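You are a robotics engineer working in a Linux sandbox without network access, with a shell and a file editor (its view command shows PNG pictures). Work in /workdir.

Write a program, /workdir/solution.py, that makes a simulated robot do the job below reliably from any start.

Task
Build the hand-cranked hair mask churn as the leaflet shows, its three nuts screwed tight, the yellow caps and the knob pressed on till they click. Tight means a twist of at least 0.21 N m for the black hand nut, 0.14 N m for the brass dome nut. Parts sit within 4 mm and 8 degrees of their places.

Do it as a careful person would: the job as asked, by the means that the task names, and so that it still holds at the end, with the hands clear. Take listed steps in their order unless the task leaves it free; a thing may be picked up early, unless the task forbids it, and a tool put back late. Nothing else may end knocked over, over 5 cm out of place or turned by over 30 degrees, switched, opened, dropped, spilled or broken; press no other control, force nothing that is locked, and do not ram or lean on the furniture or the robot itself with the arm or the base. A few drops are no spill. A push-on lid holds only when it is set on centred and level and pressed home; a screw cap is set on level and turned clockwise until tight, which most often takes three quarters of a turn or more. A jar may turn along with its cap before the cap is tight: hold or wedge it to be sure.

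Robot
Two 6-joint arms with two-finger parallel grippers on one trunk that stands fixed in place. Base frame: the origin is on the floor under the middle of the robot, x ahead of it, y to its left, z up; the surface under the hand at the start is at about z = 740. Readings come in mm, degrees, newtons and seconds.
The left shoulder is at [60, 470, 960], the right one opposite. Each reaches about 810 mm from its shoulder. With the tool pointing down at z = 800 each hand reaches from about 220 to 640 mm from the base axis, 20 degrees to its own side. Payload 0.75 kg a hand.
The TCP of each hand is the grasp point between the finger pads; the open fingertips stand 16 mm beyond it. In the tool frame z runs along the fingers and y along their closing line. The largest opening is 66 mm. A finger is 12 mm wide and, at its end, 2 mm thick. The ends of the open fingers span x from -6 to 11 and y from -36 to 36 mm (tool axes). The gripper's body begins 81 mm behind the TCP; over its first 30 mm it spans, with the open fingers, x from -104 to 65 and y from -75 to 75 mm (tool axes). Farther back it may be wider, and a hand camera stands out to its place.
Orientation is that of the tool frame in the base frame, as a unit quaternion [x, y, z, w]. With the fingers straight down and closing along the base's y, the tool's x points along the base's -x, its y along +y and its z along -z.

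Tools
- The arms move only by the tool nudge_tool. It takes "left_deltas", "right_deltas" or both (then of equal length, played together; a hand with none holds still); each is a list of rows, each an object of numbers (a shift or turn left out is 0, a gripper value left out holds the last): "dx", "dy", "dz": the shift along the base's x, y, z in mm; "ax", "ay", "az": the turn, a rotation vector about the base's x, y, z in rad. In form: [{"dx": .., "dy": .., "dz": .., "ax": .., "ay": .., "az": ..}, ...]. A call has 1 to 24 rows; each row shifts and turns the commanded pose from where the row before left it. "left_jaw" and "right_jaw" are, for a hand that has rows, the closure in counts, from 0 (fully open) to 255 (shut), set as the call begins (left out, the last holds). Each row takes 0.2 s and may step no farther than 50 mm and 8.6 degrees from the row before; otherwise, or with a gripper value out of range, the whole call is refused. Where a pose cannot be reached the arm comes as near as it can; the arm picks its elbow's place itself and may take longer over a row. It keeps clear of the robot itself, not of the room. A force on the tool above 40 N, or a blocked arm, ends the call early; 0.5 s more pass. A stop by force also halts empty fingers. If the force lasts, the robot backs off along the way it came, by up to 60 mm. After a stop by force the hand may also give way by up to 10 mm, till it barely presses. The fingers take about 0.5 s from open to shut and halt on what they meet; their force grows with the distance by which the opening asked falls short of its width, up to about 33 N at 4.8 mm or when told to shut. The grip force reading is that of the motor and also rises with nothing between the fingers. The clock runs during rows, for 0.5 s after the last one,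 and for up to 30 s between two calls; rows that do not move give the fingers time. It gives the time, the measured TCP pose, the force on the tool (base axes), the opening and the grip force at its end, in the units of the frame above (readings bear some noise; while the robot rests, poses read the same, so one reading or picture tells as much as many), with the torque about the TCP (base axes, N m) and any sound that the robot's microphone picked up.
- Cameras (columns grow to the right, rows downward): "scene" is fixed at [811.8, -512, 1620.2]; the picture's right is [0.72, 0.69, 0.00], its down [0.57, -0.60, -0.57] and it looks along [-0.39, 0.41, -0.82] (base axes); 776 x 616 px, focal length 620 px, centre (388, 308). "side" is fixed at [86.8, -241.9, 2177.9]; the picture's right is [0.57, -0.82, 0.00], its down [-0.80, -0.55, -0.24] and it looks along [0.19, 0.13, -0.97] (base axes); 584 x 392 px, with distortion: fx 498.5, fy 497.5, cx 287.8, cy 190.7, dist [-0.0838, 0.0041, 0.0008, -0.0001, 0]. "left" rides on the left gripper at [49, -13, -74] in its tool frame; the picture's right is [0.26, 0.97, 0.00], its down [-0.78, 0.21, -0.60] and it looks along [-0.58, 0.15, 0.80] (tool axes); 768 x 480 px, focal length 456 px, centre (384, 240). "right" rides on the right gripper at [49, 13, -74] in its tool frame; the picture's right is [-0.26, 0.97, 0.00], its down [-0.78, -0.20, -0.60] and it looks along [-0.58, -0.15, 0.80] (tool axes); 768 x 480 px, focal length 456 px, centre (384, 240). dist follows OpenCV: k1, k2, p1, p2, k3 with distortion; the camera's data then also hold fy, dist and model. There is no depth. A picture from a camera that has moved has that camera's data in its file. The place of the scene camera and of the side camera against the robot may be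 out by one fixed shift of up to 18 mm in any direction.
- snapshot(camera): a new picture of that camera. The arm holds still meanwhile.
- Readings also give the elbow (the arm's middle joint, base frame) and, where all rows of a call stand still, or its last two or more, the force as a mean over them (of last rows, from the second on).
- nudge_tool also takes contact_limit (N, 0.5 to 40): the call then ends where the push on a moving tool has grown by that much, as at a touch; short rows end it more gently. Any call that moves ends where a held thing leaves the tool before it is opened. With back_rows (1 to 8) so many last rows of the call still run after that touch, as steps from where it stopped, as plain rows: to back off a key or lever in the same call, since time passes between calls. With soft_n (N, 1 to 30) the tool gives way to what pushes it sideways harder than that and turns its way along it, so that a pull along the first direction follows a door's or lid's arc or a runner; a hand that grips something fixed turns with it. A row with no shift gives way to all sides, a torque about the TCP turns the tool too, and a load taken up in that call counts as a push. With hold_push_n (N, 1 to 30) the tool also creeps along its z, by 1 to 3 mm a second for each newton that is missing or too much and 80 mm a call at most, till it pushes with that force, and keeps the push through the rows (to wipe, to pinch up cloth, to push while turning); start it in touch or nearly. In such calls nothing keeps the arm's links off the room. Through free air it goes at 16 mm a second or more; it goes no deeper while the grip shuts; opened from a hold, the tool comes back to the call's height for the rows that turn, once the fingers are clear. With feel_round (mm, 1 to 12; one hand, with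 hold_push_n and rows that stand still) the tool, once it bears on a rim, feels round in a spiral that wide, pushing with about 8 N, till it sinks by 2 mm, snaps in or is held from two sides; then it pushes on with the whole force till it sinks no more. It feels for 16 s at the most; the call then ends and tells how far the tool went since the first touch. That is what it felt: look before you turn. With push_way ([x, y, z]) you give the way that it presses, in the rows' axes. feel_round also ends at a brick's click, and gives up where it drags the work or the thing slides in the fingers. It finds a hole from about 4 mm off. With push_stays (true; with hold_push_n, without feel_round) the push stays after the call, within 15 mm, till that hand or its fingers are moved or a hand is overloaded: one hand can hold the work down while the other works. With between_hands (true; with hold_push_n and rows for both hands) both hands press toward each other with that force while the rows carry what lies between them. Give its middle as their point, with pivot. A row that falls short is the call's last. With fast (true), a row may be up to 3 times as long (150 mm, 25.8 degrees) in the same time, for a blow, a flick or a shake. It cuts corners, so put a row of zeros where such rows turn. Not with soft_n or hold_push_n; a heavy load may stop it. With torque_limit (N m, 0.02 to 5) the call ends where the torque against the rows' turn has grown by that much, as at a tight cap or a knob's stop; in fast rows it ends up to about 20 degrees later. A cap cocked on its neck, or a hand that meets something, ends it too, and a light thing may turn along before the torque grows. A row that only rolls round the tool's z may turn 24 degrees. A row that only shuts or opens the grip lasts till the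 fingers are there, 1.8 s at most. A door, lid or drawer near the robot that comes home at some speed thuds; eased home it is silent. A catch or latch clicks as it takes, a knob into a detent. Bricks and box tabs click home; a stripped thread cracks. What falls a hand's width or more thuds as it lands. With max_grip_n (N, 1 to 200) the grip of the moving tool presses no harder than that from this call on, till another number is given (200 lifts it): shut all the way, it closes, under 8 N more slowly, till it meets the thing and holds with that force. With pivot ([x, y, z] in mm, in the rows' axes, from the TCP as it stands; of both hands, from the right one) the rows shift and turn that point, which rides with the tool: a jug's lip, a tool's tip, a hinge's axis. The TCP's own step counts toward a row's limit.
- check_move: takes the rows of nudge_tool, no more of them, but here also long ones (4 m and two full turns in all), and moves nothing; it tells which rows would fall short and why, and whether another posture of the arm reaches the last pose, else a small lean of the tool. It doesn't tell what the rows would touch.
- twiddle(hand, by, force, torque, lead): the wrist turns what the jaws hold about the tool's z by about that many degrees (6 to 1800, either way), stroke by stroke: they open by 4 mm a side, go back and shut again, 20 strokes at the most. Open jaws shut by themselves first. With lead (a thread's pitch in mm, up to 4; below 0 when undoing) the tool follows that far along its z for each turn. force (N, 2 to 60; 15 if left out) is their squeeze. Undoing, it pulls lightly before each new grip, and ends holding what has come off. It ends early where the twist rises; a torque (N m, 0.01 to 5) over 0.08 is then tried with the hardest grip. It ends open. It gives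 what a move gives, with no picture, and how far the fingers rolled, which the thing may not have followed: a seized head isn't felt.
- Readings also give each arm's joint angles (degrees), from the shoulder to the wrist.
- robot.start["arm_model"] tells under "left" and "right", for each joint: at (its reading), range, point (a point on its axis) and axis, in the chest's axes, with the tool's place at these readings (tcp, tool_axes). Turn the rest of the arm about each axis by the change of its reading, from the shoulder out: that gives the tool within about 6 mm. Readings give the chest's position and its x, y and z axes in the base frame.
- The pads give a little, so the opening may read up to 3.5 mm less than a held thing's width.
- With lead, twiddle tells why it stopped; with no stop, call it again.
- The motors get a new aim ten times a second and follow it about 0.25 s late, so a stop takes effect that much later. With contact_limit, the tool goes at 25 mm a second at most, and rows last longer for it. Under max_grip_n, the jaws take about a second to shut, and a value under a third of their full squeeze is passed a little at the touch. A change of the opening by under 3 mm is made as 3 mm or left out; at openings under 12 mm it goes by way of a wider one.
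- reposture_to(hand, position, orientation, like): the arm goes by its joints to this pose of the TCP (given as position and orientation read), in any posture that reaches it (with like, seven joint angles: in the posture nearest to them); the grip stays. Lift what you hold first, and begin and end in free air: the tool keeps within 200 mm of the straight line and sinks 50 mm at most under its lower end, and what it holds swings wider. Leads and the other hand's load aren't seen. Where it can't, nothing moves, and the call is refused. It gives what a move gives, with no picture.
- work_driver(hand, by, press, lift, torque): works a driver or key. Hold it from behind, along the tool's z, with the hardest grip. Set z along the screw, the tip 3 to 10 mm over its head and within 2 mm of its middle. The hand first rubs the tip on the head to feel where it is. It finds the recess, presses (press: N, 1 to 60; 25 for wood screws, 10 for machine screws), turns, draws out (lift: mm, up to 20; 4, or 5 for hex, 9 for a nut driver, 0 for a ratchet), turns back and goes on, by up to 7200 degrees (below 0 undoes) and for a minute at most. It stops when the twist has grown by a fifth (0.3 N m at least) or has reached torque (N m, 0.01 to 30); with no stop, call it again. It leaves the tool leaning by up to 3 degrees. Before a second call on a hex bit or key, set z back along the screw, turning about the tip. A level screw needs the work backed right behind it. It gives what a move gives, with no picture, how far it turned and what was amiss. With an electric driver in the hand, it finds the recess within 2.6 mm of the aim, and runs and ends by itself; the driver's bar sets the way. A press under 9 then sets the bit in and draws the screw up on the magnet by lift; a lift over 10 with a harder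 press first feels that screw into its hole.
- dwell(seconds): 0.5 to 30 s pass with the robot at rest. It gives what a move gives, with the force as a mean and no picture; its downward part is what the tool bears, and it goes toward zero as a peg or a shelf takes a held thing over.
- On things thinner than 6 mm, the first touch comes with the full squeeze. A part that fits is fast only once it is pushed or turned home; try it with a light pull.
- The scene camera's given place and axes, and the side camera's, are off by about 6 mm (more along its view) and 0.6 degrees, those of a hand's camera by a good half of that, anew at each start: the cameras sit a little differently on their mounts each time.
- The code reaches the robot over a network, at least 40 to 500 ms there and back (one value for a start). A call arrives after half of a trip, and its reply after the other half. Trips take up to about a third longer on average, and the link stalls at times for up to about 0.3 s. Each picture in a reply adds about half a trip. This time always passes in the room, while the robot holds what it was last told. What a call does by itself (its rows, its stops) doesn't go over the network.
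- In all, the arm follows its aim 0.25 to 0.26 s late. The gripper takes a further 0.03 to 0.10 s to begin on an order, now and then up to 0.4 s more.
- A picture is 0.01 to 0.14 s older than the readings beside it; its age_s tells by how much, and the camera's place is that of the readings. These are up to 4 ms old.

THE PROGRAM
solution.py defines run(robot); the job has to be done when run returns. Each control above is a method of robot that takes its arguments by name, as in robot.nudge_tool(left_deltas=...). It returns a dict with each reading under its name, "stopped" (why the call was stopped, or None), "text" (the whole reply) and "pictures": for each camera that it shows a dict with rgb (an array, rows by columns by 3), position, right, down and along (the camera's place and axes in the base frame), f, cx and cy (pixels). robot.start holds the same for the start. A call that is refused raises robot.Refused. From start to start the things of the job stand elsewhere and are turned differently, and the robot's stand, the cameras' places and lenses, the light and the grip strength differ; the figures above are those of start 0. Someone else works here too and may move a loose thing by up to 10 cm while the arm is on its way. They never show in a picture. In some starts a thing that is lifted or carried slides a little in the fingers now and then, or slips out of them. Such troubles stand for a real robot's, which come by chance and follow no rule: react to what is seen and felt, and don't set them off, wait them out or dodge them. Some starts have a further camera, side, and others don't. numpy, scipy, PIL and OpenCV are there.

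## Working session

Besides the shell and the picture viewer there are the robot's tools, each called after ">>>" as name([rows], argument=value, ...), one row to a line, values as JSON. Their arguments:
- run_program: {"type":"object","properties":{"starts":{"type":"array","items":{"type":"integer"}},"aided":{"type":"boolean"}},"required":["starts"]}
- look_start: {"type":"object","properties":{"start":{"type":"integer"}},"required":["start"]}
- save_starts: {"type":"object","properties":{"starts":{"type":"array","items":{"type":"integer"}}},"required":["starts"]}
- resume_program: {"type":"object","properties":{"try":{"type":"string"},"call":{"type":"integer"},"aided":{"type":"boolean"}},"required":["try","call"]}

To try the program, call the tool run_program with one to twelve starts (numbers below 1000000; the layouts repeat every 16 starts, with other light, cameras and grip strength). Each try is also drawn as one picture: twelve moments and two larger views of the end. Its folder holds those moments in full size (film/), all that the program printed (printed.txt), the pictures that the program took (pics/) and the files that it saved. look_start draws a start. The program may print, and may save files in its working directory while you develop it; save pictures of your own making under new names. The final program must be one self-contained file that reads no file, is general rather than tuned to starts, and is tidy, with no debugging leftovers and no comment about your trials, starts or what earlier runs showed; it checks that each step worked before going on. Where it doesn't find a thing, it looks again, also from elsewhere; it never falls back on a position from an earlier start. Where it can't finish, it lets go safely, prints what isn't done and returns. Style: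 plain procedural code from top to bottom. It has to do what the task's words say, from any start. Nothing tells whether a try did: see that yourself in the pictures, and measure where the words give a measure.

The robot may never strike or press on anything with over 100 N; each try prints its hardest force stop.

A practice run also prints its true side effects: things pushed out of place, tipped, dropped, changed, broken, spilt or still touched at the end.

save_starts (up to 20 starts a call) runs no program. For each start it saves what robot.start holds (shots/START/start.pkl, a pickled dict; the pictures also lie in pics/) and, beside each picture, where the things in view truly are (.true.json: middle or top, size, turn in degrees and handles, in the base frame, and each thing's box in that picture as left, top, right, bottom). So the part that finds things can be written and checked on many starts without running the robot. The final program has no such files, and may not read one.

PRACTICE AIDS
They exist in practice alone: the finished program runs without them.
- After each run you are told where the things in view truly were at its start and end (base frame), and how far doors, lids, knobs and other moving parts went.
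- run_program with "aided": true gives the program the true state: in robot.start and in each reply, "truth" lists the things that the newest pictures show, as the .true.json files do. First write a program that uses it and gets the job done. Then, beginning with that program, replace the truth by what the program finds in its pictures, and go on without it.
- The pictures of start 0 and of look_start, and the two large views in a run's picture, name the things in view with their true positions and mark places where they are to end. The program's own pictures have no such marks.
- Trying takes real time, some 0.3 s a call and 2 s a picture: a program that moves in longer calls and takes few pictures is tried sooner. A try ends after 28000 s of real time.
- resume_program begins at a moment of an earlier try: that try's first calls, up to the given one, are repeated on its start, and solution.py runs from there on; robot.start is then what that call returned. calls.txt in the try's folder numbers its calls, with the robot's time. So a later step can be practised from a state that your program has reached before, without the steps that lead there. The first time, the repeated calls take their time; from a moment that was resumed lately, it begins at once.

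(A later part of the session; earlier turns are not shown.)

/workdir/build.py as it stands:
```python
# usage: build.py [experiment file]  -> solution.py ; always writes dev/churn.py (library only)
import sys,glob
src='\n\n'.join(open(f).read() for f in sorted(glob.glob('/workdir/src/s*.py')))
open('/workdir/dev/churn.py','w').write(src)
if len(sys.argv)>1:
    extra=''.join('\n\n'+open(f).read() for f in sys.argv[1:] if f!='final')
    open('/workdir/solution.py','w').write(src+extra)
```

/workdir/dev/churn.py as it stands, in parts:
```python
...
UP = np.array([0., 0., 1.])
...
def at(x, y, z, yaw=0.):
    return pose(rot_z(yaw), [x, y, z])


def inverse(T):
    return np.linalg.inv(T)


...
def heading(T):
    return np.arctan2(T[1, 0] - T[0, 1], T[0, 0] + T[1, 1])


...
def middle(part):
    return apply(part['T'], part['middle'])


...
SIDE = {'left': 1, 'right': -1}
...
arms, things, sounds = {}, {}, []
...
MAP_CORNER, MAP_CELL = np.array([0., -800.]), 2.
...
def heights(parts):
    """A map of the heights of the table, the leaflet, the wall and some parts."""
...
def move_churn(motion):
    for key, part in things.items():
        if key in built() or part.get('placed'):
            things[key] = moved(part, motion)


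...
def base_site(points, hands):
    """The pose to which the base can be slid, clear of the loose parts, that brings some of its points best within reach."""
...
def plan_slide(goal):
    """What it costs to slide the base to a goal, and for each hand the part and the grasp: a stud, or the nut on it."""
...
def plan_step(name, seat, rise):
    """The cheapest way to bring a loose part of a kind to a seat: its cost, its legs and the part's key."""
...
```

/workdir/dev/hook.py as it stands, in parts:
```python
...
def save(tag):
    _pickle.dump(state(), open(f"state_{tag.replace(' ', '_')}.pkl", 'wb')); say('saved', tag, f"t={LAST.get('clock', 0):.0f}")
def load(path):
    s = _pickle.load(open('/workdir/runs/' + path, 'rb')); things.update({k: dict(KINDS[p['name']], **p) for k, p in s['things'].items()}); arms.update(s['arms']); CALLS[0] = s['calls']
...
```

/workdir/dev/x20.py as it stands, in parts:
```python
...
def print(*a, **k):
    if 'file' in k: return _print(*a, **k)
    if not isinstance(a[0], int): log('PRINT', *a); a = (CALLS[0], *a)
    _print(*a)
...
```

```bash
cd /workdir; cat src/sa*.py
```

```text
# ---------------------------------------------------------------- building

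# The leaflet's steps: the kind of part, its seat on the base (x, y, z, yaw in degrees), the kind of part that it goes on,
# and how far above its seat it meets that.
STEPS = (('pot', (25, 0, 18, 0), 'base', 5), ('bar', (25, 0, 21.7, 0), 'base', 66),
         ('paddle', (5, 0, 34, 0), 'bar', 28), ('paddle', (45, 0, 34, 0), 'bar', 28),
         ('sleeve', (-105, 0, 18, 0), 'base', 102), ('sleeve', (105, 0, 18, 0), 'base', 102),
         ('bridge', (0, 0, 100, 0), 'base', 37),
         ('nut', (105, 0, 108, 0), 'base', 12), ('nut', (-105, 0, 108, 0), 'base', 12),
         ('collar', (-45, 0, 108, 0), 'base', 63), ('bush', (5, 0, 101.5, 0), 'paddle', 33), ('bush', (45, 0, 101.5, 0), 'paddle', 33),
         ('gear', (5, 0, 116, 90), 'paddle', 21), ('gear', (45, 0, 116, 0), 'paddle', 21),
         ('cap', (5, 0, 129, 0), 'paddle', 8), ('cap', (45, 0, 129, 0), 'paddle', 8),
         ('big gear', (-45, 0, 116, 0), 'base', 55), ('crank', (-45, 0, 150, 90), 'big gear', 21),
         ('dome nut', (-45, 0, 162, 0), 'base', 9), ('knob', (-45, 45, 159, 0), 'crank', 17))
# How far above their seats squares or teeth meet, and the steps in degrees by which the part is turned there till it drops in.
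TURNS = {'gear': (13, 6), 'big gear': (12, 4), 'crank': (10, 4)}
# The levels just above those at which the parts that pass over the paddles meet their holes.
SECOND_ENTRY = {'bridge': 24, 'bush': 9.5}
# The twist to which nuts are tightened, how far above their seats their threads begin, and how far the wrist swings to either side.
TIGHT, THREAD, SWING = {'nut': .3, 'dome nut': .22}, 7, 150 * DEG
# The light grip with which nuts are run down, and the twist at which they count as snug.
RUNNING = {'nut': (12, .12), 'dome nut': (19, .1)}


def nearest_built(name, seat):
    return min((key for key in built() if things[key]['name'] == name), key=lambda key: norm((things[key]['seat'] - seat)[:3, 3]))


def goal_on(host, seat):
    """Where a seat is, going by where the part is that carries it."""
    return things[host]['T'] @ inverse(things[host]['seat']) @ seat


def plan_step(name, seat, rise):
    """The cheapest way to bring a loose part of a kind to a seat: its cost, its legs and the part's key."""
    goals = turned(things['base']['T'] @ seat, KINDS[name]['period'])
    tilts = np.zeros(1) if name in TIGHT else np.arange(-50, 51, 5)
    plans = [(*plan_fetch(key, part['T'], goals, rise, tilts), key) for key, part in things.items()
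             if part['name'] == name and key not in built()]
    return min(plans, key=lambda plan: plan[0])


def bring_within_reach(name, seat, rise):
    """Slides the base towards one arm where that makes a step much easier; gives the plan for the step."""
    start, plan, gain = things['base']['T'], plan_step(name, seat, rise), 1.5 if name in TIGHT else 4.5
    best = plan[0] - gain, None
    for hand in SIDE if max(leg[0] for leg in plan[1]) > gain + 1 else ():
        site = base_site([seat[:3, 3] + 10 * UP], [hand])
        if norm(apply(site, STUD_TOPS) - apply(start, STUD_TOPS)).max() > 8 and (cost := plan_slide(site)[0]) < best[0]:
            move_churn(site @ inverse(start))
            best = min(best, (cost + plan_step(name, seat, rise)[0], site), key=lambda way: way[0])
            move_churn(start @ inverse(site))
    if best[1] is None:
        return plan
    slide_base(best[1])
    return plan_step(name, seat, rise)


def centre_base():
    """Slides the base to where both arms reach it best."""
    points = [AXLE_TOP, *STUD_TOPS]
    site, now = base_site(points, SIDE), stretch(things['base']['T'], points, SIDE)
    if now > 575 and stretch(site, points, SIDE) < now - 4:
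        slide_base(site)


def fetch(name, seat, rise):
    """Takes up a loose part of a kind; gives the hand, and the seat turned as the part is to come on it."""
    cost, legs, key = bring_within_reach(name, seat, rise)
    if cost == np.inf:
        raise Trouble(f'no hand can bring the {key} to its place')
    for leg in legs:
        _, hand, grasp, goal = leg
        pick(key, hand, grasp)
        if leg is not legs[-1]:
            set_down(hand, goal)
    return hand, inverse(things['base']['T']) @ goal


def watch(hand):
    """Lets the free hand look at the churn and the held part, and takes the churn to lie against that part as it shows."""
    key, helper = arms[hand]['held'], other(hand)
    stud = max(apply(things['base']['T'], STUD_TOPS), key=lambda point: point[1] * SIDE[helper])
    for view in views_of(helper, [(stud, 80)], 210, 25):
        if check_churn(view):
            seen = refined([view], things[key], apart(key), [3, 3, 3, .02, .02, .02], CLOSE)
            if seen['share'] > .4:
                move_churn(things[key]['T'] @ inverse(seen['T']))


def aim(hand, host, seat, entry):
    """Looks at the host and the held part, and lines that up just above where they meet; gives the goal."""
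    arm, goal = arms[hand], goal_on(host, seat)
    blind = arm['held'] == 'bridge'
    if not blind:
        travel(hand, vantage(hand, goal @ at(0, 0, entry + 20) @ inverse(arm['grip']), apply(goal, [0, 0, entry]), 15))
        view = look(hand)
        check_grip(view)
        need_churn(view)
        check_play(view, host)
    travel(hand, goal_on(host, seat) @ at(0, 0, entry + 24) @ inverse(arm['grip']))
    for _ in range(5):
        hover(hand, goal_on(host, seat), entry + 8)
        view = look(hand)
        if not check_grip(view):
            raise Trouble(f'it is unclear how the {arm["held"]} lies in the fingers')
        if blind:
            watch(hand)
        else:
            check_churn(view, again=True)
        goal = goal_on(host, seat)
        if aside(hand, goal) < .9 and height(hand, goal) > entry + 2 and lean(inverse(goal) @ held_pose(hand)) < 1.5 * DEG:
            break
    return goal


def shift_to(hand, goal, within):
    """Moves the held part, with what it draws along, close to a goal."""
    for _ in range(5):
        if aside(hand, goal) > within:
            go(hand, goal @ inverse(arms[hand]['grip']), rest=1)


def rub(hand, goal, level):
    """Rubs the held part, which has met a rim at a level above its goal, round in a spiral so that it can drop in."""
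    spiral = [goal @ at(0, 0, level - 2.5, a) @ at(.17 * a, 0, 0, -a) for a in np.r_[np.arange(0, 12, .7), 0]]
    follow({hand: joints_for(hand, np.array(spiral) @ inverse(arms[hand]['grip']))}, touching=True)


def mesh(hand, goal, place):
    """Lowers a part with a square or teeth, turning it to and fro till it drops in, and then turns it as its place is turned."""
    arm = arms[hand]
    level, step = TURNS[things[arm['held']]['name']]
    lower(hand, goal, level + 3)
    if arm['held'] != 'big gear' and not lower(hand, goal, level - 6):
        rub(hand, goal, level)
    for count in (1, -1, 2, -2, 3, -3, 0):
        if lower(hand, goal, level - 6):
            break
        nudge(hand, UP * 4)
        go(hand, goal @ at(0, 0, level - 1, count * step * DEG) @ inverse(arm['grip']), touching=True)
    if not lower(hand, goal, level - 6) or not lower(hand, goal, .5):
        return False
    turn_to(hand, place)
    return True


def turn_to(hand, place):
    """Turns the held part about its axis, with the gears that it drives, as its place is turned."""
    askew = wrap(heading(place) - heading(held_pose(hand)))
    if abs(askew) > 3 * DEG:
        go(hand, held_pose(hand) @ at(0, 0, 0, askew) @ inverse(arms[hand]['grip']), touching=True)


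def press(hand):
    """Presses the held part home; tells whether it clicked."""
    T = arms[hand]['T']
    sounds.clear()
    for force in (24, 33, 42, 54):
        bear(hand, T, force)
        if any('snap' in sound or 'click' in sound for sound in sounds):
            return True
    return False


def settle(hand, goal, seat, entry):
    """Brings the held part from above its goal into its seat, a nut onto its thread; tells whether it got there."""
    name, place = things[arms[hand]['held']]['name'], things['base']['T'] @ seat
    end = THREAD if name in TIGHT else .5
    if not lower(hand, goal, max(entry - 6, end)):
        return False
    if name in TURNS:
        return mesh(hand, goal, place)
    if name in SECOND_ENTRY:
        goal = place if name == 'bush' else goal
        lower(hand, goal, SECOND_ENTRY[name])
        shift_to(hand, goal @ at(0, 0, SECOND_ENTRY[name]), .9)
    if name == 'bush' and not lower(hand, goal, end):
        rub(hand, goal, 6.5)
    if not lower(hand, goal, end):
        return False
    if name in ('cap', 'knob') and not press(hand):
        return False
    if name in ('bar', 'paddle', 'knob'):
        shift_to(hand, place @ at(0, 0, -1.5 if name == 'knob' else 1.5), 1.1)
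    if name in TIGHT:
        bear(hand, arms[hand]['T'], 3)
        roll(hand, SWING, torque_limit=.15)
    return True


def over_nut(hand, key):
    """The upright pose in which a hand, with its wrist swung back, grips a nut."""
    T = pose(DOWN, things[key]['T'][:3, 3] + 20 * UP)
    return T @ at(0, 0, 0, -SWING - joints_for(hand, T)[5])


def tighten(hand, key):
    """Turns a nut that sits on its thread with a light grip, stroke by stroke, till it is snug, and then tight with a hard grip."""
    arm, name = arms[hand], things[key]['name']
    width, snug, tight = HOLDS[name][0][4] + 9, False, False
    for _ in range(24):
        if norm((over_nut(hand, key) - arm['T'])[:3, 3] / [3.5, 3.5, 10]) > 1:
            travel(hand, shifted(over_nut(hand, key), UP * 22), jaw=width)
        roll(hand, -SWING)
        view = look(hand)
        need_churn(view)
        if not check_part([view], key, [1, 1, 1.5, .005, .005, .15], (0, -2.5, 2.5)):
            things[key]['lost'] = True
            raise Trouble(f'the {key} is not on its thread')
        miss = (over_nut(hand, key) - arm['T'])[:3, 3]
        if norm(miss[:2]) > 2.2 or not -4 < miss[2] < 3 or lean(arm['T']) < 178 * DEG:
            close_in(hand, over_nut(hand, key), width)
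        set_jaw(hand, 0, max_grip_n=200 if snug else RUNNING[name][0])
        if snug:
            tight = arm['width'] > width - 12 and not roll(hand, arm['q'][5] + 35 * DEG, pace=1.5, torque_limit=TIGHT[name])
        nearly = (inverse(things['base']['T']) @ things[key]['T'] - things[key]['placed'][2])[2, 3] < .5
        snug = not snug and not roll(hand, 0 if nearly else SWING, pace=10 if nearly else 16, torque_limit=RUNNING[name][1])
        set_jaw(hand, width)
        if tight:
            return
    raise Trouble(f'the {key} does not get tight')


def verify(hand, key, seat):
    """Looks, from several sides if need be, whether a part that was let go sits in its seat, and enters it as built."""
    near, seen = arms[hand]['T'], None
    for spin in (0, -35, 35):
        things[key].update(T=seated(key, seat), seat=None)
        part = things[key]
        travel(hand, vantage(hand, twist(np.r_[0, 0, 0, UP * spin * DEG], middle(part)) @ near, middle(part), min(part['size'], 40)), jaw=66)
        view = look(hand)
        part['seat'] = seat
        check_churn(view)
        if check_part([view], key, [2, 2, 1.5, .015, .015, .06], (0, -2.5, 3, 6)) and things[key]['share'] > .45:
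            seen = things[key]['T']
            off = inverse(seated(key, seat)) @ seen
            if off[2, 3] < 3 and norm(off[:2, 3]) < 4 and lean(off) < 6 * DEG:
                snap(key)
                for movable in {key, 'crank'} & {*built()}:
                    check_play(view, movable)
                return
    things[key].update(lost=seen is None, seat=None)
    if seen is not None:
        things[key].update(T=seen, placed=things[key]['placed'] if part['name'] in TIGHT else None)
    raise Trouble(f'the {key} does not sit in its place')


def put_on(name, seat, host, entry):
    """Fetches a part and leaves it in its seat; gives the hand, the part's key and the seat turned as the part is."""
    hand, seat = fetch(name, seat, entry + 25)
    key = arms[hand]['held']
    for x, y in ((0, 0), (0, 0), (1.2, 0), (-1.2, 0), (0, 1.2), (0, -1.2)):
        goal = aim(hand, host, seat @ at(x, y, 0), entry) @ at(-x, -y, 0)
        if settle(hand, goal, seat, entry):
            let_go(hand)
            return hand, key, seat
        nudge(hand, UP * (entry + 15 - height(hand, goal)), pace=8)
    raise Trouble(f'the {key} does not go into its place')


def install(name, place, host_name, entry):
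    """Does one step of the leaflet; a part that was placed in an earlier attempt is only tightened and looked at."""
    seat = at(*place[:3], place[3] * DEG)
    host = nearest_built(host_name, seat)
    started = [part['placed'] for key, part in things.items() if part.get('placed') and key not in built()]
    hand, key, seat = started[0] if started else put_on(name, seat, host, entry)
    things[key]['placed'] = hand, key, seat
    park(other(hand))
    if name in TIGHT:
        tighten(hand, key)
    verify(hand, key, seat)
    if name == 'bush':
        snap(host)


def plan_halt(hand):
    """A free place on the table where a hand can lay down what it holds, or else the place that it came from."""
    arm = arms[hand]
    part = things[arm['held']]
    upright = [turned(spot, 0) for spot in free_spots(part, np.eye(3), [hand])]
    goals = upright if lean(held_pose(hand)) < 40 * DEG else halts(part, held_pose(hand))
    goals = np.vstack([*goals, [part['home']]])
    costs = grip_costs(hand, goals @ inverse(arm['grip']), dict(part, T=goals[0]), apart(arm['held']), 30)
    return goals[np.r_[costs[:-1], 100].argmin()]


def free_hands():
    """Stands what is held on the table, and takes both hands clear."""
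    for hand, arm in arms.items():
        if arm['held']:
            set_down(hand, plan_halt(hand))
        elif arm['width'] < 60:
            set_jaw(hand, min(arm['width'] + 14, 66))
        park(hand)


def recover():
    """Frees both hands, and finds anew what is not known to be where it was."""
    if things.get('base', {}).get('lost'):
        search_churn()
    free_hands()
    for key in [key for key, part in things.items() if part.get('lost')]:
        search(key, middle(things[key]))
```

```bash
cd /workdir; cat dev/t_dry.py; cat dev/hook2.py; cat dev/b.sh dev/x20.py; cat dev/ed.py; ls runs | tail -12
```

```text
# whole flow with a perfect mock robot and perfect sight: reports planning dead ends, reach and hand collisions
from lib import *
import time, traceback
OUT=[]; N=dict(rows=0,calls=0,strokes=0); WARN={}
def warn(text,value):
    key=(text,traceback.extract_stack()[-3].name+'<'+'<'.join(f.name for f in traceback.extract_stack()[-4:-7:-1])); WARN[key]=min(WARN.get(key,1e9),value)
def setq(h,q): arms[h].update(q=np.array(q),T=tool_at(h,q))
def follow_(paths,pace=30.,rest=0,touching=False,may_stop=False,jaw=None,**o):
    N['calls']+=1
    for h,path in paths.items():
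        rows,_=rows_along(h,path,pace); N['rows']+=len(rows)+rest
        if jaw is not None: arms[h]['width']=jaw
        qs=np.vstack([np.linspace(a,b,int(np.abs(b-a).max()/DEG/2)+2) for a,b in zip([arms[h]['q'],*path],path)]); T=np.array([tool_at(h,q) for q in qs])
        if len(paths)==1:
            H=heights(apart(arms[h]['held'])); r=headroom(H,T,BODY).min()
            if r<3: warn('body',r)
            r=headroom(H,T,np.vstack(finger_corners(CLAW,arms[h]['width']))).min()
            if r<-1 and not arms[h]['held']: warn('claw',r)
            o=arms[other(h)]; d=norm(T[:,None,:3,3]-T[:,None,:3,2]*np.array([0,80,160])[:,None]-apply(o['T'],[0,0,-80])).min()
            if d<130: warn('hands',d)
        if qs[:,2].min()<12.5*DEG: warn('reach',qs[:,2].min()/DEG)
        if qs[:,4].min()<8*DEG: warn('wrist',qs[:,4].min()/DEG)
        if np.abs(qs[:,3]).max()>130*DEG or np.abs(qs[:,5]).max()>175*DEG: warn('roll',-np.abs(qs[:,[3,5]]).max()/DEG)
        setq(h,path[-1])
    return True
def nearest(h):
    p=apply(arms[h]['T'],[0,0,10]); return min((q for k,q in things.items() if k!='mat'),key=lambda q:norm(apply(q['T'],q['skin'])-p).min()-3*(q['name']=='base'))
def set_jaw_(h,w,**o): N['calls']+=1; arms[h]['width']=w if w else WIDTH[0]
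def send_(rows,jaw=None,**o):
    for h in rows: arms[h]['width']=28 if any(norm(middle(things[k])-arms[h]['T'][:3,3])<25 for k in ('nut','nut 2')) else 7
    return True
def roll_(h,to,pace=23,torque_limit=None):
    q=arms[h]['q'].copy(); q[5]=to; setq(h,q)
    if torque_limit in (.12,.1): N['strokes']+=1; return N['strokes']%2
    return torque_limit in (None,.15)
def grip_(v):
    a=arms[v['hand']]; things[a['held']]['T']=a['T']@a['grip']; return True
def part_(views,key,*a,**k):
    things[key]['share']=1
    if things[key].get('placed'): things[key]['T']=seated(key,things[key]['placed'][2])
    return True
WIDTH=[0]; _pick=pick; _slide=slide_base
def pick_(key,hand,grasp):
    WIDTH[0]=HOLDS[things[key]['name']][0][4]-1; OUT.append(f"{key[:3]}:{hand[0].upper()}{np.degrees(np.arctan2(-grasp[2,0],-grasp[2,2])):.0f}"); _pick(key,hand,grasp)
def slide_(goal): OUT.append(f"[{goal[0,3]:.0f},{goal[1,3]:.0f},{np.degrees(heading(goal)):.0f}]"); _slide(goal)
C.follow,C.set_jaw,C.send,C.roll,C.check_grip,C.check_part,C.pick,C.slide_base=follow_,set_jaw_,send_,roll_,grip_,part_,pick_,slide_
C.look=lambda h:dict(hand=h); C.check_churn=lambda *a,**k:True; C.press=lambda h:True; C.refined=lambda *a:dict(share=0); C.bear=lambda *a:0
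C.search=lambda key,near:things[key].update(lost=False)
def pr(s):
    OUT.append("!!"+s+"@"+"<".join(f.name for f in traceback.extract_tb(sys.exc_info()[2])[:0:-1]))
    if os.environ.get("STOP"): pickle.dump((dict(things),{h:dict(a) for h,a in arms.items()},LASTARGS),open(f"/tmp/stop_{i}.pkl","wb")); raise KeyboardInterrupt
C.print=pr
C.wrong_way_round=lambda *a:0
LASTARGS={}
def keep(name):
    f=getattr(C,name)
    def g(*a,**k): LASTARGS[name]=a; return f(*a,**k)
    setattr(C,name,g)
keep("vantage"); keep("clearest_way")
def shake(seed):
    rng=np.random.default_rng(seed); notes=[]
    for k,p in list(things.items()):
        if k in('mat','base','bridge') or rng.random()>.3: continue
        for _ in range(200):
            tilt=rng.choice(p['rests']) if rng.random()<.5 else (90 if k=='knob' else 0)
            if tilt==54: tilt=0
            R=rot_z(rng.uniform(0,6.3))@rot_y(tilt*DEG)@rot_z(45*DEG*(tilt==90)); xy=middle(p)[:2]+rng.uniform(-70,70,2)
            q=settled(p,R,xy); W=apply(q['T'],q['skin']); H=grown(heights(apart(k)),8)
            if on_table(W).all() and (H[cells(W)]<=MAT+1).all() and np.ptp(floor(W))==0: things[k]=q; notes.append(f'{k}/{tilt}'); break
    return notes
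for i in sys.argv[1:]:
    r=surveys()[int(i)%16]; load_found(r); notes=shake(int(i)) if int(i)>=16 else []; things['base']['seat']=np.eye(4); OUT.clear(); WARN.clear(); N.update(rows=0,calls=0); t0=time.time(); failed_grips.clear()
    for h in SIDE: arms[h].update(force=np.zeros(3),held=None,width=66); setq(h,joints_for(h,PARK[h]))
    try:
        persist(centre_base)
        for s in STEPS:
            persist(install,*s)
            for (a,b),v in WARN.items(): OUT.append(f'<<{a} {v:.0f} {b}>>')
            WARN.clear()
        free_hands()
    except (Trouble,KeyboardInterrupt) as t: OUT.append("GAVE UP")
    print(i,start_of(r)%16,notes,round(time.time()-t0),N,' '.join(OUT),flush=True)
def _a(_, r, hand, key, seat): log('verify', key, round(things[key].get('share', 0), 2), truly(key))
wrap_fn('verify', _a)
def _a(_, goal, hand, host, seat, entry):
    key = arms[hand]['held']; things[key]['T'] = held_pose(hand); log('aimed', key, hand, off(hand, goal), truly(key), '| host', truly(host) if host != 'base' else '', '| cam', (inverse(things['base']['T']) @ arms[hand]['T'] @ arms[hand]['mount'])[:3, 3] - (inverse(things['base']['T']) @ held_pose(hand))[:3, 3])
wrap_fn('aim', _a)
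def _a(q, r, hand, to, **k): log('roll', round((arms[hand]['q'][5] - q[5]) / DEG, 1), (arms[hand]['q'] - q)[:5] / DEG, 'M', LAST[hand + '_moment'], 'tilt', round(180 - lean(arms[hand]['T']) / DEG, 1), r)
wrap_fn('roll', _a, lambda hand, to, **k: arms[hand]['q'])
def where(hand): return (inverse(things['base']['T']) @ held_pose(hand))[:3, 3]
def _a(s, r, hand, T, force): log('bear', force, where(hand), arms[hand]['force'])
wrap_fn('bear', _a)
def _a(s, r, hand, goal, within): log('shifted', off(hand, goal))
wrap_fn('shift_to', _a)
def _a(T, r, hand): log('watch', rel(things['base']['T'], T))
wrap_fn('watch', _a, lambda hand: things['base']['T'])
def _a(T, r, goal): log('slid', T[:3, 3], goal[:3, 3], things['base']['T'][:3, 3], round(stretch(things['base']['T'], STUD_TOPS, SIDE)), round(stretch(things['base']['T'], [AXLE_TOP], SIDE)))
wrap_fn('slide_base', _a, lambda goal: things['base']['T'])
def _a(T, r, key, near): say('found', key, round(things[key]['score'], 2), middle(things[key]), 'tilt', round(lean(things[key]['T']) / DEG), 'was', near)
wrap_fn('search', _a)
ATTEMPTS = 4
def _a(_, r, hand, goal, level): log('rub', off(hand, goal), arms[hand]['force'])
wrap_fn('rub', _a)
def _a(_, r, views, part, others):
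    if part['name'] in ('cap', 'knob', 'dome nut'): log('wrong way', part['name'], round(r, 2), len(views))
wrap_fn('wrong_way_round', _a)
#!/bin/sh
# usage: dev/b.sh main.py  -> dev build
cd /workdir && python3 build.py dev/hook.py dev/hook1.py dev/hook2.py "$@" && python3 -c "import solution; print('ok', solution.run)"
_run, _print = run, print
def print(*a, **k):
    if 'file' in k: return _print(*a, **k)
    if not isinstance(a[0], int): log('PRINT', *a); a = (CALLS[0], *a)
    _print(*a)
def _a(_, r): log({k: round(float(p.get('score', 0)), 2) for k, p in things.items()}); TAG[0] = ''; _pickle.dump(state(), open('state_survey.pkl', 'wb'))
wrap_fn('survey', _a, lambda: TAG.__setitem__(0, 'survey'))
def _a(_, r, *s): log('DONE', STEPS.index(s), s[0], f"t={LAST.get('clock', 0):.0f}", _time.strftime('%H:%M')); _pickle.dump(state(), open(f'state_{STEPS.index(s)}.pkl', 'wb'))
wrap_fn('install', _a)
def run(r):
    _run(Counted(r))
def sub(path, old, new, count=1):
    path='/workdir/src/'+path if not path.startswith('/') else path
    s=open(path).read()
    assert old in s, (path, old[:70])
    open(path,'w').write(s.replace(old,new,count))
def cut(path, start, end, new):
    path='/workdir/src/'+path if not path.startswith('/') else path
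    s=open(path).read()
    i=s.index(start); j=s.index(end,i) if end else len(s)
    open(path,'w').write(s[:i]+new+s[j:])
S1,S2,S3,S4,S5,S6,S7,S8,S9,SA,SB='s1_geometry.py s2_shapes.py s3_pictures.py s4_arms.py s5_survey.py s6_finding.py s7_planning.py s8_handling.py s9_building.py sa_steps.py sb_main.py'.split()
029_start5
030_start2
030_start5
031_start2
031_start5
032_start5
033_start12
033_start5
034_start0
034_start3
035_start3
035_start4
```

```bash
cd /workdir; cat dev/hook.py dev/hook1.py dev/lib.py dev/v.py dev/s.sh dev/l.sh; ls /tmp/*.pkl
```

```text
import pickle as _pickle, time as _time
from PIL import Image as _Image
np.set_printoptions(linewidth=220, suppress=True, precision=1)
LOG = []
TAG = ['']
CALLS = [0]
LAST = {}
TRUTH, TRUTH_AT = [], [0]
def log(*a):
    with open('log.txt', 'a') as f: print(CALLS[0], *a, file=f)
def say(*a):
    log(*a); print(CALLS[0], *a)
class Counted:
    def __init__(self, r): self.r, self.start, self.Refused = r, r.start, r.Refused
    def __getattr__(self, name):
        def call(**kw):
            rep = getattr(self.r, name)(**kw); CALLS[0] += 1
            if rep.get('truth'): TRUTH[:] = rep['truth'] if isinstance(rep['truth'], list) else rep['truth']['things']; TRUTH_AT[0] = CALLS[0]
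            if name != 'snapshot':
                LAST.update(rep)
                hs = [h for h in SIDE if h + '_deltas' in kw or kw.get('hand') == h] or list(SIDE)
                opts = {k: (len(v) if k.endswith('deltas') else v) for k, v in kw.items()}
                extra = [l for l in rep['text'].split('\n') if not l.startswith(('left_', 'right_', 'chest', 'clock', 'left joints', 'right joints', 'stops so far', 'stopped in'))]
                log(' ', name, opts, f"t={rep['clock']:.0f}", *[f"{h[0]} p={np.array(rep[h + '_position'])} F={np.array(rep[h + '_contact_force'])} w={rep[h + '_width']} g={rep[h + '_grasp_force']}" for h in hs], rep['stopped'] or '', ' '.join(extra)[:600])
            return rep
        return call
_make_view = make_view
def make_view(hand, picture):
    v = _make_view(hand, picture); a = arms[hand]; v['n'] = len(LOG); v['call'] = CALLS[0]
    LOG.append(dict(hand=hand, read=a['q'].copy(), width=a['width'], tag=TAG[0], errors=a['errors'].copy(), mount=a['mount'].copy(), slack=a['slack'].copy(), call=CALLS[0], state=state()))
    _pickle.dump(LOG, open('looks.pkl', 'wb'))
    return v
def state():
    return dict(things={k: {a: (b.copy() if a == 'T' else b) for a, b in p.items() if a == 'name' or a not in KINDS[p['name']]} for k, p in things.items()}, arms={h: dict(a) for h, a in arms.items()}, calls=CALLS[0])
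def save(tag):
    _pickle.dump(state(), open(f"state_{tag.replace(' ', '_')}.pkl", 'wb')); say('saved', tag, f"t={LAST.get('clock', 0):.0f}")
def load(path):
    s = _pickle.load(open('/workdir/runs/' + path, 'rb')); things.update({k: dict(KINDS[p['name']], **p) for k, p in s['things'].items()}); arms.update(s['arms']); CALLS[0] = s['calls']
def begin(r):
    global link
    link = Counted(r)
def show(v, tag, keys=None):
    im = ((np.clip(v['image'], 0, 255) / 255.) ** .7 * 255).astype(np.uint8); ps = [p for p in things.values()]
    for k, p in things.items():
        if k != 'mat' and (keys is None or k in keys):
            for u in outline(v, p, ps)['uv'][::2]: cv2.circle(im, tuple(np.round(u * 8).astype(int)), 5, (255, 0, 255), -1, cv2.LINE_AA, 3)
    cv2.putText(im, f"{v['call']} {tag}", (5, 20), 0, .6, (255, 255, 0), 2)
    _Image.fromarray(im).save(f"v{v['call']:04d}.jpg", quality=88)
def rel(A, B):
    """A against B: shift and turn in degrees"""
    return f"{A[:3, 3] - B[:3, 3]} {turn_vector(A[:3, :3] @ B[:3, :3].T) / DEG}"
TRUE_NAME = {'base': 'churn base', 'pot': 'enamel pot', 'bar': 'pivot bar', 'paddle': 'wire paddle', 'sleeve': 'black sleeve', 'bush': 'brass bush', 'gear': 'small gear', 'bridge': 'green bridge', 'collar': 'steel collar', 'big gear': 'big gear', 'crank': 'crank arm', 'cap': 'yellow shaft cap', 'nut': 'hand nut', 'dome nut': 'dome', 'knob': 'knob'}
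TRUE_BASE = []
def truly(key):
    """true middle of a part in the true base's frame, beside my estimate in my base's frame"""
    b = [t for t in TRUTH if t['name'] == 'churn base']
    if b: TRUE_BASE[:] = b
    p = things[key]; mine = inverse(things['base']['T']) @ p['T']; m = apply(mine, p['middle'])
    text = f"mine {m} yaw {heading(mine) / DEG:.1f} tilt {lean(mine) / DEG:.1f}"
    if not TRUE_BASE: return text
    b = TRUE_BASE[0]; B = inverse(at(b['centre'][0], b['centre'][1], 748, (b['yaw'] + 180) * DEG))
    ts = [t for t in TRUTH if TRUE_NAME.get(p['name'], p['name'].split()[-1]) in t['name']]
    if not ts: return text
    t = min(ts, key=lambda t: norm(apply(B, t['centre']) - m))
    return text + f" true {apply(B, t['centre'])} yaw {wrap(t['yaw'] - b['yaw'], 360):.1f} tilt {t.get('tilt')} z {np.array(t.get('foot_top_z', [0, 0])) - 748}"
def wrap_fn(name, after, before=lambda *a, **k: None):
    f = globals()[name]
    def g(*a, **k):
        s = before(*a, **k); r = f(*a, **k); after(s, r, *a, **k); return r
    globals()[name] = g
def tilt_of(G): return round(np.degrees(np.arctan2(-G[2, 0], -G[2, 2])))
def _a(_, r, *a, **k): LAST['fit'] = (round(r[1], 2), r[2])
wrap_fn('fit', _a)
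def _a(T, ok, views, key, spread, *_, **__): log('part', key, ok, round(things[key].get('share', 0), 2), rel(things[key]['T'], T), 'at', (inverse(things['base']['T']) @ things[key]['T'])[:3, 3], 'tool', (inverse(things[key]['T']) @ views[-1]['tool'])[:3, 3]); show(views[-1], 'part ' + key)
wrap_fn('check_part', _a, lambda views, key, spread, *_, **__: things[key]['T'])
def _a(G, s, view): log('grip', s, LAST.get('fit'), rel(arms[view['hand']]['grip'], G)); show(view, 'grip')
wrap_fn('check_grip', _a, lambda view: arms[view['hand']]['grip'])
def _a(T, s, view, again=False): log('churn', s, LAST.get('fit'), rel(things['base']['T'], T), 'z', round(things['base']['T'][2, 3] - MAT, 1)); show(view, 'churn')
wrap_fn('check_churn', _a, lambda view, again=False: things['base']['T'])
def _a(_, r, *a): log('plan', r[2], things['base']['T'][:2, 3], round(r[0], 1), [(l[1], round(l[0], 1), 'tilt', tilt_of(l[2]), l[3][:3, 3]) for l in r[1] if len(l) > 1])
wrap_fn('plan_step', _a)
def off(hand, goal): return (inverse(goal) @ held_pose(hand))[:3, 3]
def _a(_, r, hand, goal, level): log('lower', round(level, 1), r, off(hand, goal), arms[hand]['force'])
wrap_fn('lower', _a)
def _a(_, r, hand, goal, level): log('hover', round(level, 1), off(hand, goal))
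wrap_fn('hover', _a)
import sys,pickle,json,glob; sys.path.insert(0,'/workdir/dev')
import churn as C
from churn import *
from PIL import Image
np.set_printoptions(linewidth=200,suppress=True,precision=2)
def reset():
    for h in SIDE: arms[h]=dict(mount=MOUNT[h],slack=np.zeros(6),held=None,width=66); set_errors(h,np.zeros(12))
reset()
def looks(run):
    """records of a run made with hook.py, each with its picture"""
    d=glob.glob(f'/workdir/runs/{run}*')[0] if not run.startswith('/') else run
    L=pickle.load(open(d+'/looks.pkl','rb')); fs=sorted((f for f in glob.glob(d+'/pics/*.png') if f.endswith(('left.png','right.png')) and not f.split('/')[-1].startswith('000_')),key=lambda f:int(f.split('/')[-1].split('_')[0]))
    for l,f in zip(L,fs[len(fs)-len(L):]): l['file']=f
    return L
def old(run):
    out=[]
    for s in pickle.load(open(f'/workdir/runs/{run}/shots.pkl','rb')):
        h=s['cam']; p=s['pic']; u,_,vt=np.linalg.svd(np.transpose([p['right'],p['down'],p['along']]))
        out.append(dict(hand=h,read=solve_chain(h,pose(u@vt,p['position'])@inverse(MOUNT[h])),width=s['r'][h+'_width'],tag=s['tag'],rgb=p['rgb']))
    return out
def view_of(l,logged=False):
    h=l['hand']; a=arms[h]
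    if logged: set_errors(h,l['errors']); a['mount']=l['mount']
    a['width']=l['width']; a['q']=l['read']; a['T']=tool_at(h,a['q'])
    rgb=l['rgb'] if 'rgb' in l else np.array(Image.open(l['file']).convert('RGB'))
    v=make_view(h,dict(rgb=rgb,f=455.9,cx=384,cy=240)); v['rgb']=rgb; v['tag']=l['tag']; return v
def draw(v,items,gain=.7,scale=1,crop=None,dot=True):
    im=((v['rgb']/255.)**gain*255).astype(np.uint8); im=cv2.resize(im,None,fx=scale,fy=scale,interpolation=cv2.INTER_CUBIC); pts=[]
    for part in items:
        uv=outline(v,part,items)['uv']; pts.append(uv)
        for u in uv: cv2.circle(im,tuple(np.round(((u+.5)*scale-.5)*8).astype(int)),4,(255,0,255),-1,cv2.LINE_AA,3)
    if crop:
        uv=pts[0] if len(pts[0]) else np.array([[384,240.]]); c=((uv.min(0)+uv.max(0))/2*scale).astype(int); im=np.pad(im,((crop,crop),(crop,crop),(0,0)))[c[1]+crop//2:c[1]+crop//2+crop,c[0]+crop//2:c[0]+crop//2+crop]
    return np.ascontiguousarray(im)
def grid(ims,cols,out='/tmp/a.png'):
    ims=list(ims); ims+=[ims[0]*0]*(-len(ims)%cols); Image.fromarray(np.vstack([np.hstack(ims[i:i+cols]) for i in range(0,len(ims),cols)])).save(out)
def truth(start): return json.load(open(f'/workdir/shots/{start%16}/pics/000_scene.true.json'))['things']
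def dims_step(build,par,obs,free,reach=1.5,prior=.7,eps=.1,par0=None,spread=(3,3,3,.05,.05,.05)):
    """one Gauss-Newton step on dimensions; obs: list of [view, T, others]; each view's pose is free"""
    keys=list(free); sh=kind('x','',build(par)); alt=[kind('x','',build({**par,k:par[k]+eps})) for k in keys]; H=np.eye(len(keys))/prior**2; g=np.zeros(len(keys)); qs=[]
    if par0: g-=np.array([par[k]-par0[k] for k in keys])/prior**2
    for o in obs:
        v,T=o[0],o[1]; others=o[2] if len(o)>2 else ()
        m,q,n,_=fit([v],[dict(sh,T=T)],T[:3,3],spread,others,reaches=(reach,reach)); o[1]=T=m@T; qs.append(q)
        L=outline(v,dict(sh,T=T),others)
        if len(L['uv'])<20: continue
        d,s=seek(v,L,reach); A=sensitivity(v,L,T[:3,3]); B=[]
        for a in alt:
            M=outline(v,dict(a,T=T),others); D=norm(L['points'][:,None]-M['points'][None])+5*(L['solid'][:,None]!=M['solid'][None])+2*(1-L['n']@M['n'].T); j=D.argmin(1); ok=D[np.arange(len(j)),j]<1.2
            b=((M['uv'][j]-L['uv'])*unit(L['n']+M['n'][j])).sum(1)/eps; B.append(np.where(ok,b,0))
        B=np.array(B).T; w=s*(1+L['contour'])/(1+(d/(.5*reach))**2)**2/(2*reach**2)
        Haa=A.T@(A*w[:,None])+np.diag(np.array(spread,float)**-2); Hab=A.T@(B*w[:,None]); K=np.linalg.solve(Haa,Hab)
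        H+=B.T@(B*w[:,None])-Hab.T@K; g+=B.T@(w*d)-K.T@(A.T@(w*d))
    x=np.linalg.solve(H,g); sd=np.sqrt(np.diag(np.linalg.inv(H)))
    for k,a in zip(keys,x): par[k]=round(float(par[k]+np.clip(a,-.6,.6)),3)
    return np.array(qs),dict(zip(keys,sd.round(2)))

import os
NAME={'churn base':'base','enamel pot':'pot','pivot bar':'bar','wire paddle':'paddle','black sleeve':'sleeve','brass bush':'bush','small gear':'gear','green bridge':'bridge','steel collar':'collar','big gear':'big gear','crank arm':'crank','yellow shaft cap':'cap'}
def surveys(): return sorted(glob.glob('/workdir/runs/012_*')+glob.glob('/workdir/runs/013_*'),key=lambda r:int(r.split('start')[1])%16)
def start_of(r): return int(r.split('start')[1])
def true_parts(start,flat=True):
    out=[]
    for t in truth(start):
        k=KINDS[NAME[t['name']]]
        if t['tilt']>0.5 and flat: continue
        R=rot_z((t['yaw']+180*(k['name'] in('base','bridge')))*DEG); c=np.array(t['centre']); p=c-R@k['middle']; p[2]=t['foot_top_z'][0]; out.append(dict(k,T=pose(R,p),tilt=t['tilt'],centre=c))
    s=[t for t in truth(start) if t['name']=='black sleeve'][0]['centre']
    return [dict(KINDS['mat'],T=at(s[0]+48,s[1]-350,748,np.pi/2),tilt=0)]+out
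def load_survey(r,tags=('survey',)):
    reset(); L=[l for l in looks(r) if l['tag'] in tags]; V=[view_of(l) for l in L]
    for h in SIDE: measure_mount(h,[v for v in V if v['hand']==h and v['tag']=='survey'])
    return [view_of(l) for l in L]
def load_found(r,skip=()):
    V=load_survey(r); things.clear()
    for h,c in pickle.load(open(r+'/cal.pkl','rb')).items(): arms[h].update(c); set_errors(h,c['errors'])
    for v in V: aim_view(v)
    for k,(n,T) in pickle.load(open(r+'/found.pkl','rb')).items():
        if n not in skip: things[k]=dict(KINDS[n],T=T)
    return V
def restore(l):
    """the program's state just before a logged look was used; gives the view"""
    s=l['state']; things.clear(); things.update({k:dict(KINDS[p['name']],**p) for k,p in s['things'].items()})
    for h in SIDE: arms[h]=dict(s['arms'][h])
    rgb=np.array(Image.open(l['file']).convert('RGB')); v=make_view(l['hand'],dict(rgb=rgb,f=455.9,cx=384,cy=240)); v['rgb']=rgb; v['call']=l['call']
    a=arms[l['hand']]
    if a['held']: things[a['held']]['T']=a['T']@a['grip']
    return v
def view_at(run,call): return restore([l for l in looks(run) if l['call']==call][0])
# usage: v.py run [call numbers or a-b] : sheet of overlays
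import sys,glob; from PIL import Image; import numpy as np
d=glob.glob(f'/workdir/runs/{sys.argv[1]}*')[0]; fs=sorted(glob.glob(d+'/v*.jpg')); num=lambda f:int(f[-8:-4]); out=[]
for a in sys.argv[2:]:
    lo,hi=(map(int,a.split('-')) if '-' in a else (int(a),int(a))); out+=[f for f in fs if lo<=num(f)<=hi]
out=out or fs; cols=1 if len(out)==1 else 2 if len(out)<=4 else 3; w=768 if cols<3 else 600
ims=[np.array(Image.open(f).resize((w,w*5//8),Image.LANCZOS)) for f in out[:12]]; ims+=[ims[0]*0]*(-len(ims)%cols)
Image.fromarray(np.vstack([np.hstack(ims[i:i+cols]) for i in range(0,len(ims),cols)])).save('/tmp/a.png')
# short log: no plain moves
sh /workdir/dev/l.sh $1 ${2:-0} ${3:-99999} 2000 | sed -E 's/np.float64//g; s/array//g; s/stopped in row ([0-9]+) \([a-z]+ hand\): /STOP\1 /g; s/; the commanded pose[^S]*//g; s/the force on the tool changed by as much as was asked/contact/g' | grep -v -E '^[0-9]+ \{(left|right): [0-9]+(, (left|right)_jaw: [0-9]+)?\} .* g=[0-9.]+ $' | cut -c1-${4:-200}
sed -E 's/nudge_tool //; s/_deltas//g; s/\x27//g; s/ +/ /g' /workdir/runs/$1*/log.txt | awk -v a=${2:-0} -v b=${3:-99999} '$1>=a && $1<=b' | cut -c1-${4:-230}
/tmp/cal_006_start0.pkl
/tmp/cal_006_start16.pkl
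/tmp/dims.pkl
/tmp/res1.pkl
/tmp/res3.pkl
/tmp/stop_2.pkl
/tmp/stop_3.pkl
/tmp/stop_4.pkl
```

```bash
cd /workdir/dev; export OMP_NUM_THREADS=1; python3 ../build.py; time STOP=1 python3 t_dry.py 3; cat t_map.py | head -30
```

```text
3 3 [] 36 {'rows': 1307, 'calls': 180, 'strokes': 0} [512,40,-90] pot:L25 <<claw -56 line_up<close_in<slide_base<slide_>> [512,60,-90] bar:L20 pad:L20 <<claw -14 line_up<close_in<pick<pick_>> pad:L30 sle:L10 sle:L5 sle:R25 !!Trouble: no hand can bring the bridge to its place.@fetch<put_on<install GAVE UP
from lib import *
ims=[]
for i in sys.argv[1:]:
    r=surveys()[int(i)]; things.clear()
    for k,(n,T) in pickle.load(open(r+'/found.pkl','rb')).items(): things[k]=dict(KINDS[n],T=T)
    H=heights(list(things.values())); im=np.uint8(np.clip((H-735)*6,0,255)); im=cv2.cvtColor(im,cv2.COLOR_GRAY2RGB)
    for h in SIDE:
        for R_,z in ((588,748+108+12+200),(588,748+160+12+200)):
            rr=np.sqrt(R_**2-(z-960)**2); c=(SHOULDER[h][:2]-MAP_CORNER)/MAP_CELL
            cv2.circle(im,(int(c[1]),int(c[0])),int(rr/2),(255,0,0) if z<1100 else (0,0,255),1)
    im=im[60:360,60:720][::-1,::-1].copy()
    for k,p in things.items():
        c=(middle(p)[:2]-MAP_CORNER)/MAP_CELL; cv2.putText(im,k[:4],(int(720-c[1]),int(360-c[0])),0,.35,(0,255,0))
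    cv2.putText(im,str(start_of(r)%16),(5,20),0,.7,(255,255,0)); ims.append(im)
grid(ims,2)
real	0m37.383s
user	0m35.814s
sys	0m1.410s
```

```bash
cd /workdir/dev; export OMP_NUM_THREADS=1; cat > t_stop.py <<'E'
from lib import *
def load_stop(i):
    t,a,L=pickle.load(open(f'/tmp/stop_{i}.pkl','rb')); things.clear(); things.update(t)
    for h in SIDE: arms[h]=a[h]
    return L
def hmap(out='/tmp/a.png'):
    H=heights(list(things.values())); im=np.uint8(np.clip((H-735)*6,0,255)); im=cv2.cvtColor(im,cv2.COLOR_GRAY2RGB)
    im=im[60:360,60:720][::-1,::-1].copy(); im=cv2.resize(im,None,fx=2,fy=2,interpolation=0)
    for k,p in things.items():
        c=(middle(p)[:2]-MAP_CORNER)/MAP_CELL; cv2.putText(im,k,(int(720-c[1])*2,int(360-c[0])*2),0,.45,(0,255,0))
    Image.fromarray(im).save(out)
E
cat > t_tmp.py <<'E'
from t_stop import *
load_stop(3); hmap()
print({k:middle(p).round() for k,p in things.items()}, np.degrees(heading(things['base']['T'])), np.degrees(heading(things['bridge']['T'])))
seat=at(0,0,100); start=things['base']['T']
for h in SIDE:
    s=base_site([seat[:3,3]+10*UP],[h]); print(h,s[:3,3],np.degrees(heading(s)),plan_slide(s)[0])
    move_churn(s@inverse(start)); print(plan_step('bridge',seat,62)[0]); move_churn(start@inverse(s))
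for x in (440,470,500,512):
  row_=[]
  for y in (-100,-60,-20,20,60,100,140,180):
    s=at(x,y,748,heading(start)); move_churn(s@inverse(start)); p=plan_step('bridge',seat,62); row_.append((y,round(p[0],1),p[1][0][1][0] if len(p[1][0])>1 else '')); move_churn(start@inverse(s))
  print(x,row_)
E
time python3 t_tmp.py
```

```text
{'mat': array([510.,  10., 744.]), 'bridge': array([405.,   9., 791.]), 'base': array([512.,  60., 809.]), 'sleeve': array([512., -45., 808.]), 'sleeve 2': array([512., 165., 808.]), 'big gear': array([ 634., -227.,  770.]), 'bar': array([512.,  35., 791.]), 'pot': array([512.,  35., 802.]), 'knob': array([ 420., -417.,  750.]), 'gear': array([ 620., -415.,  746.]), 'cap': array([ 662., -338.,  755.]), 'gear 2': array([ 451., -268.,  754.]), 'cap 2': array([ 522., -386.,  754.]), 'bush': array([340., 191., 748.]), 'dome nut': array([ 390., -350.,  756.]), 'bush 2': array([535., 403., 755.]), 'nut': array([340.,  25., 750.]), 'nut 2': array([ 360., -238.,  757.]), 'collar': array([ 382., -142.,  752.]), 'crank': array([ 446., -192.,  761.]), 'paddle': array([512.,  55., 835.]), 'paddle 2': array([512.,  15., 835.])} -89.97256042395966 90.00481277577637
left [512.28  71.64 749.31] -89.9731383481764 0.4428857361414719
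inf
right [532.28 -76.36 749.31] -79.9731383481764 0.6503218532981201
inf
440 [(-100, inf, ''), (-60, inf, ''), (-20, inf, ''), (20, inf, ''), (60, inf, ''), (100, inf, ''), (140, inf, ''), (180, np.float64(5.9), 'l')]
470 [(-100, inf, ''), (-60, inf, ''), (-20, inf, ''), (20, inf, ''), (60, inf, ''), (100, inf, ''), (140, np.float64(7.0), 'l'), (180, np.float64(2.7), 'l')]
500 [(-100, inf, ''), (-60, inf, ''), (-20, inf, ''), (20, inf, ''), (60, inf, ''), (100, inf, ''), (140, np.float64(5.3), 'l'), (180, np.float64(2.9), 'l')]
512 [(-100, inf, ''), (-60, inf, ''), (-20, inf, ''), (20, inf, ''), (60, inf, ''), (100, np.float64(8.8), 'l'), (140, np.float64(5.0), 'l'), (180, np.float64(3.3), 'l')]
real	0m17.197s
user	0m16.843s
sys	0m0.340s
```

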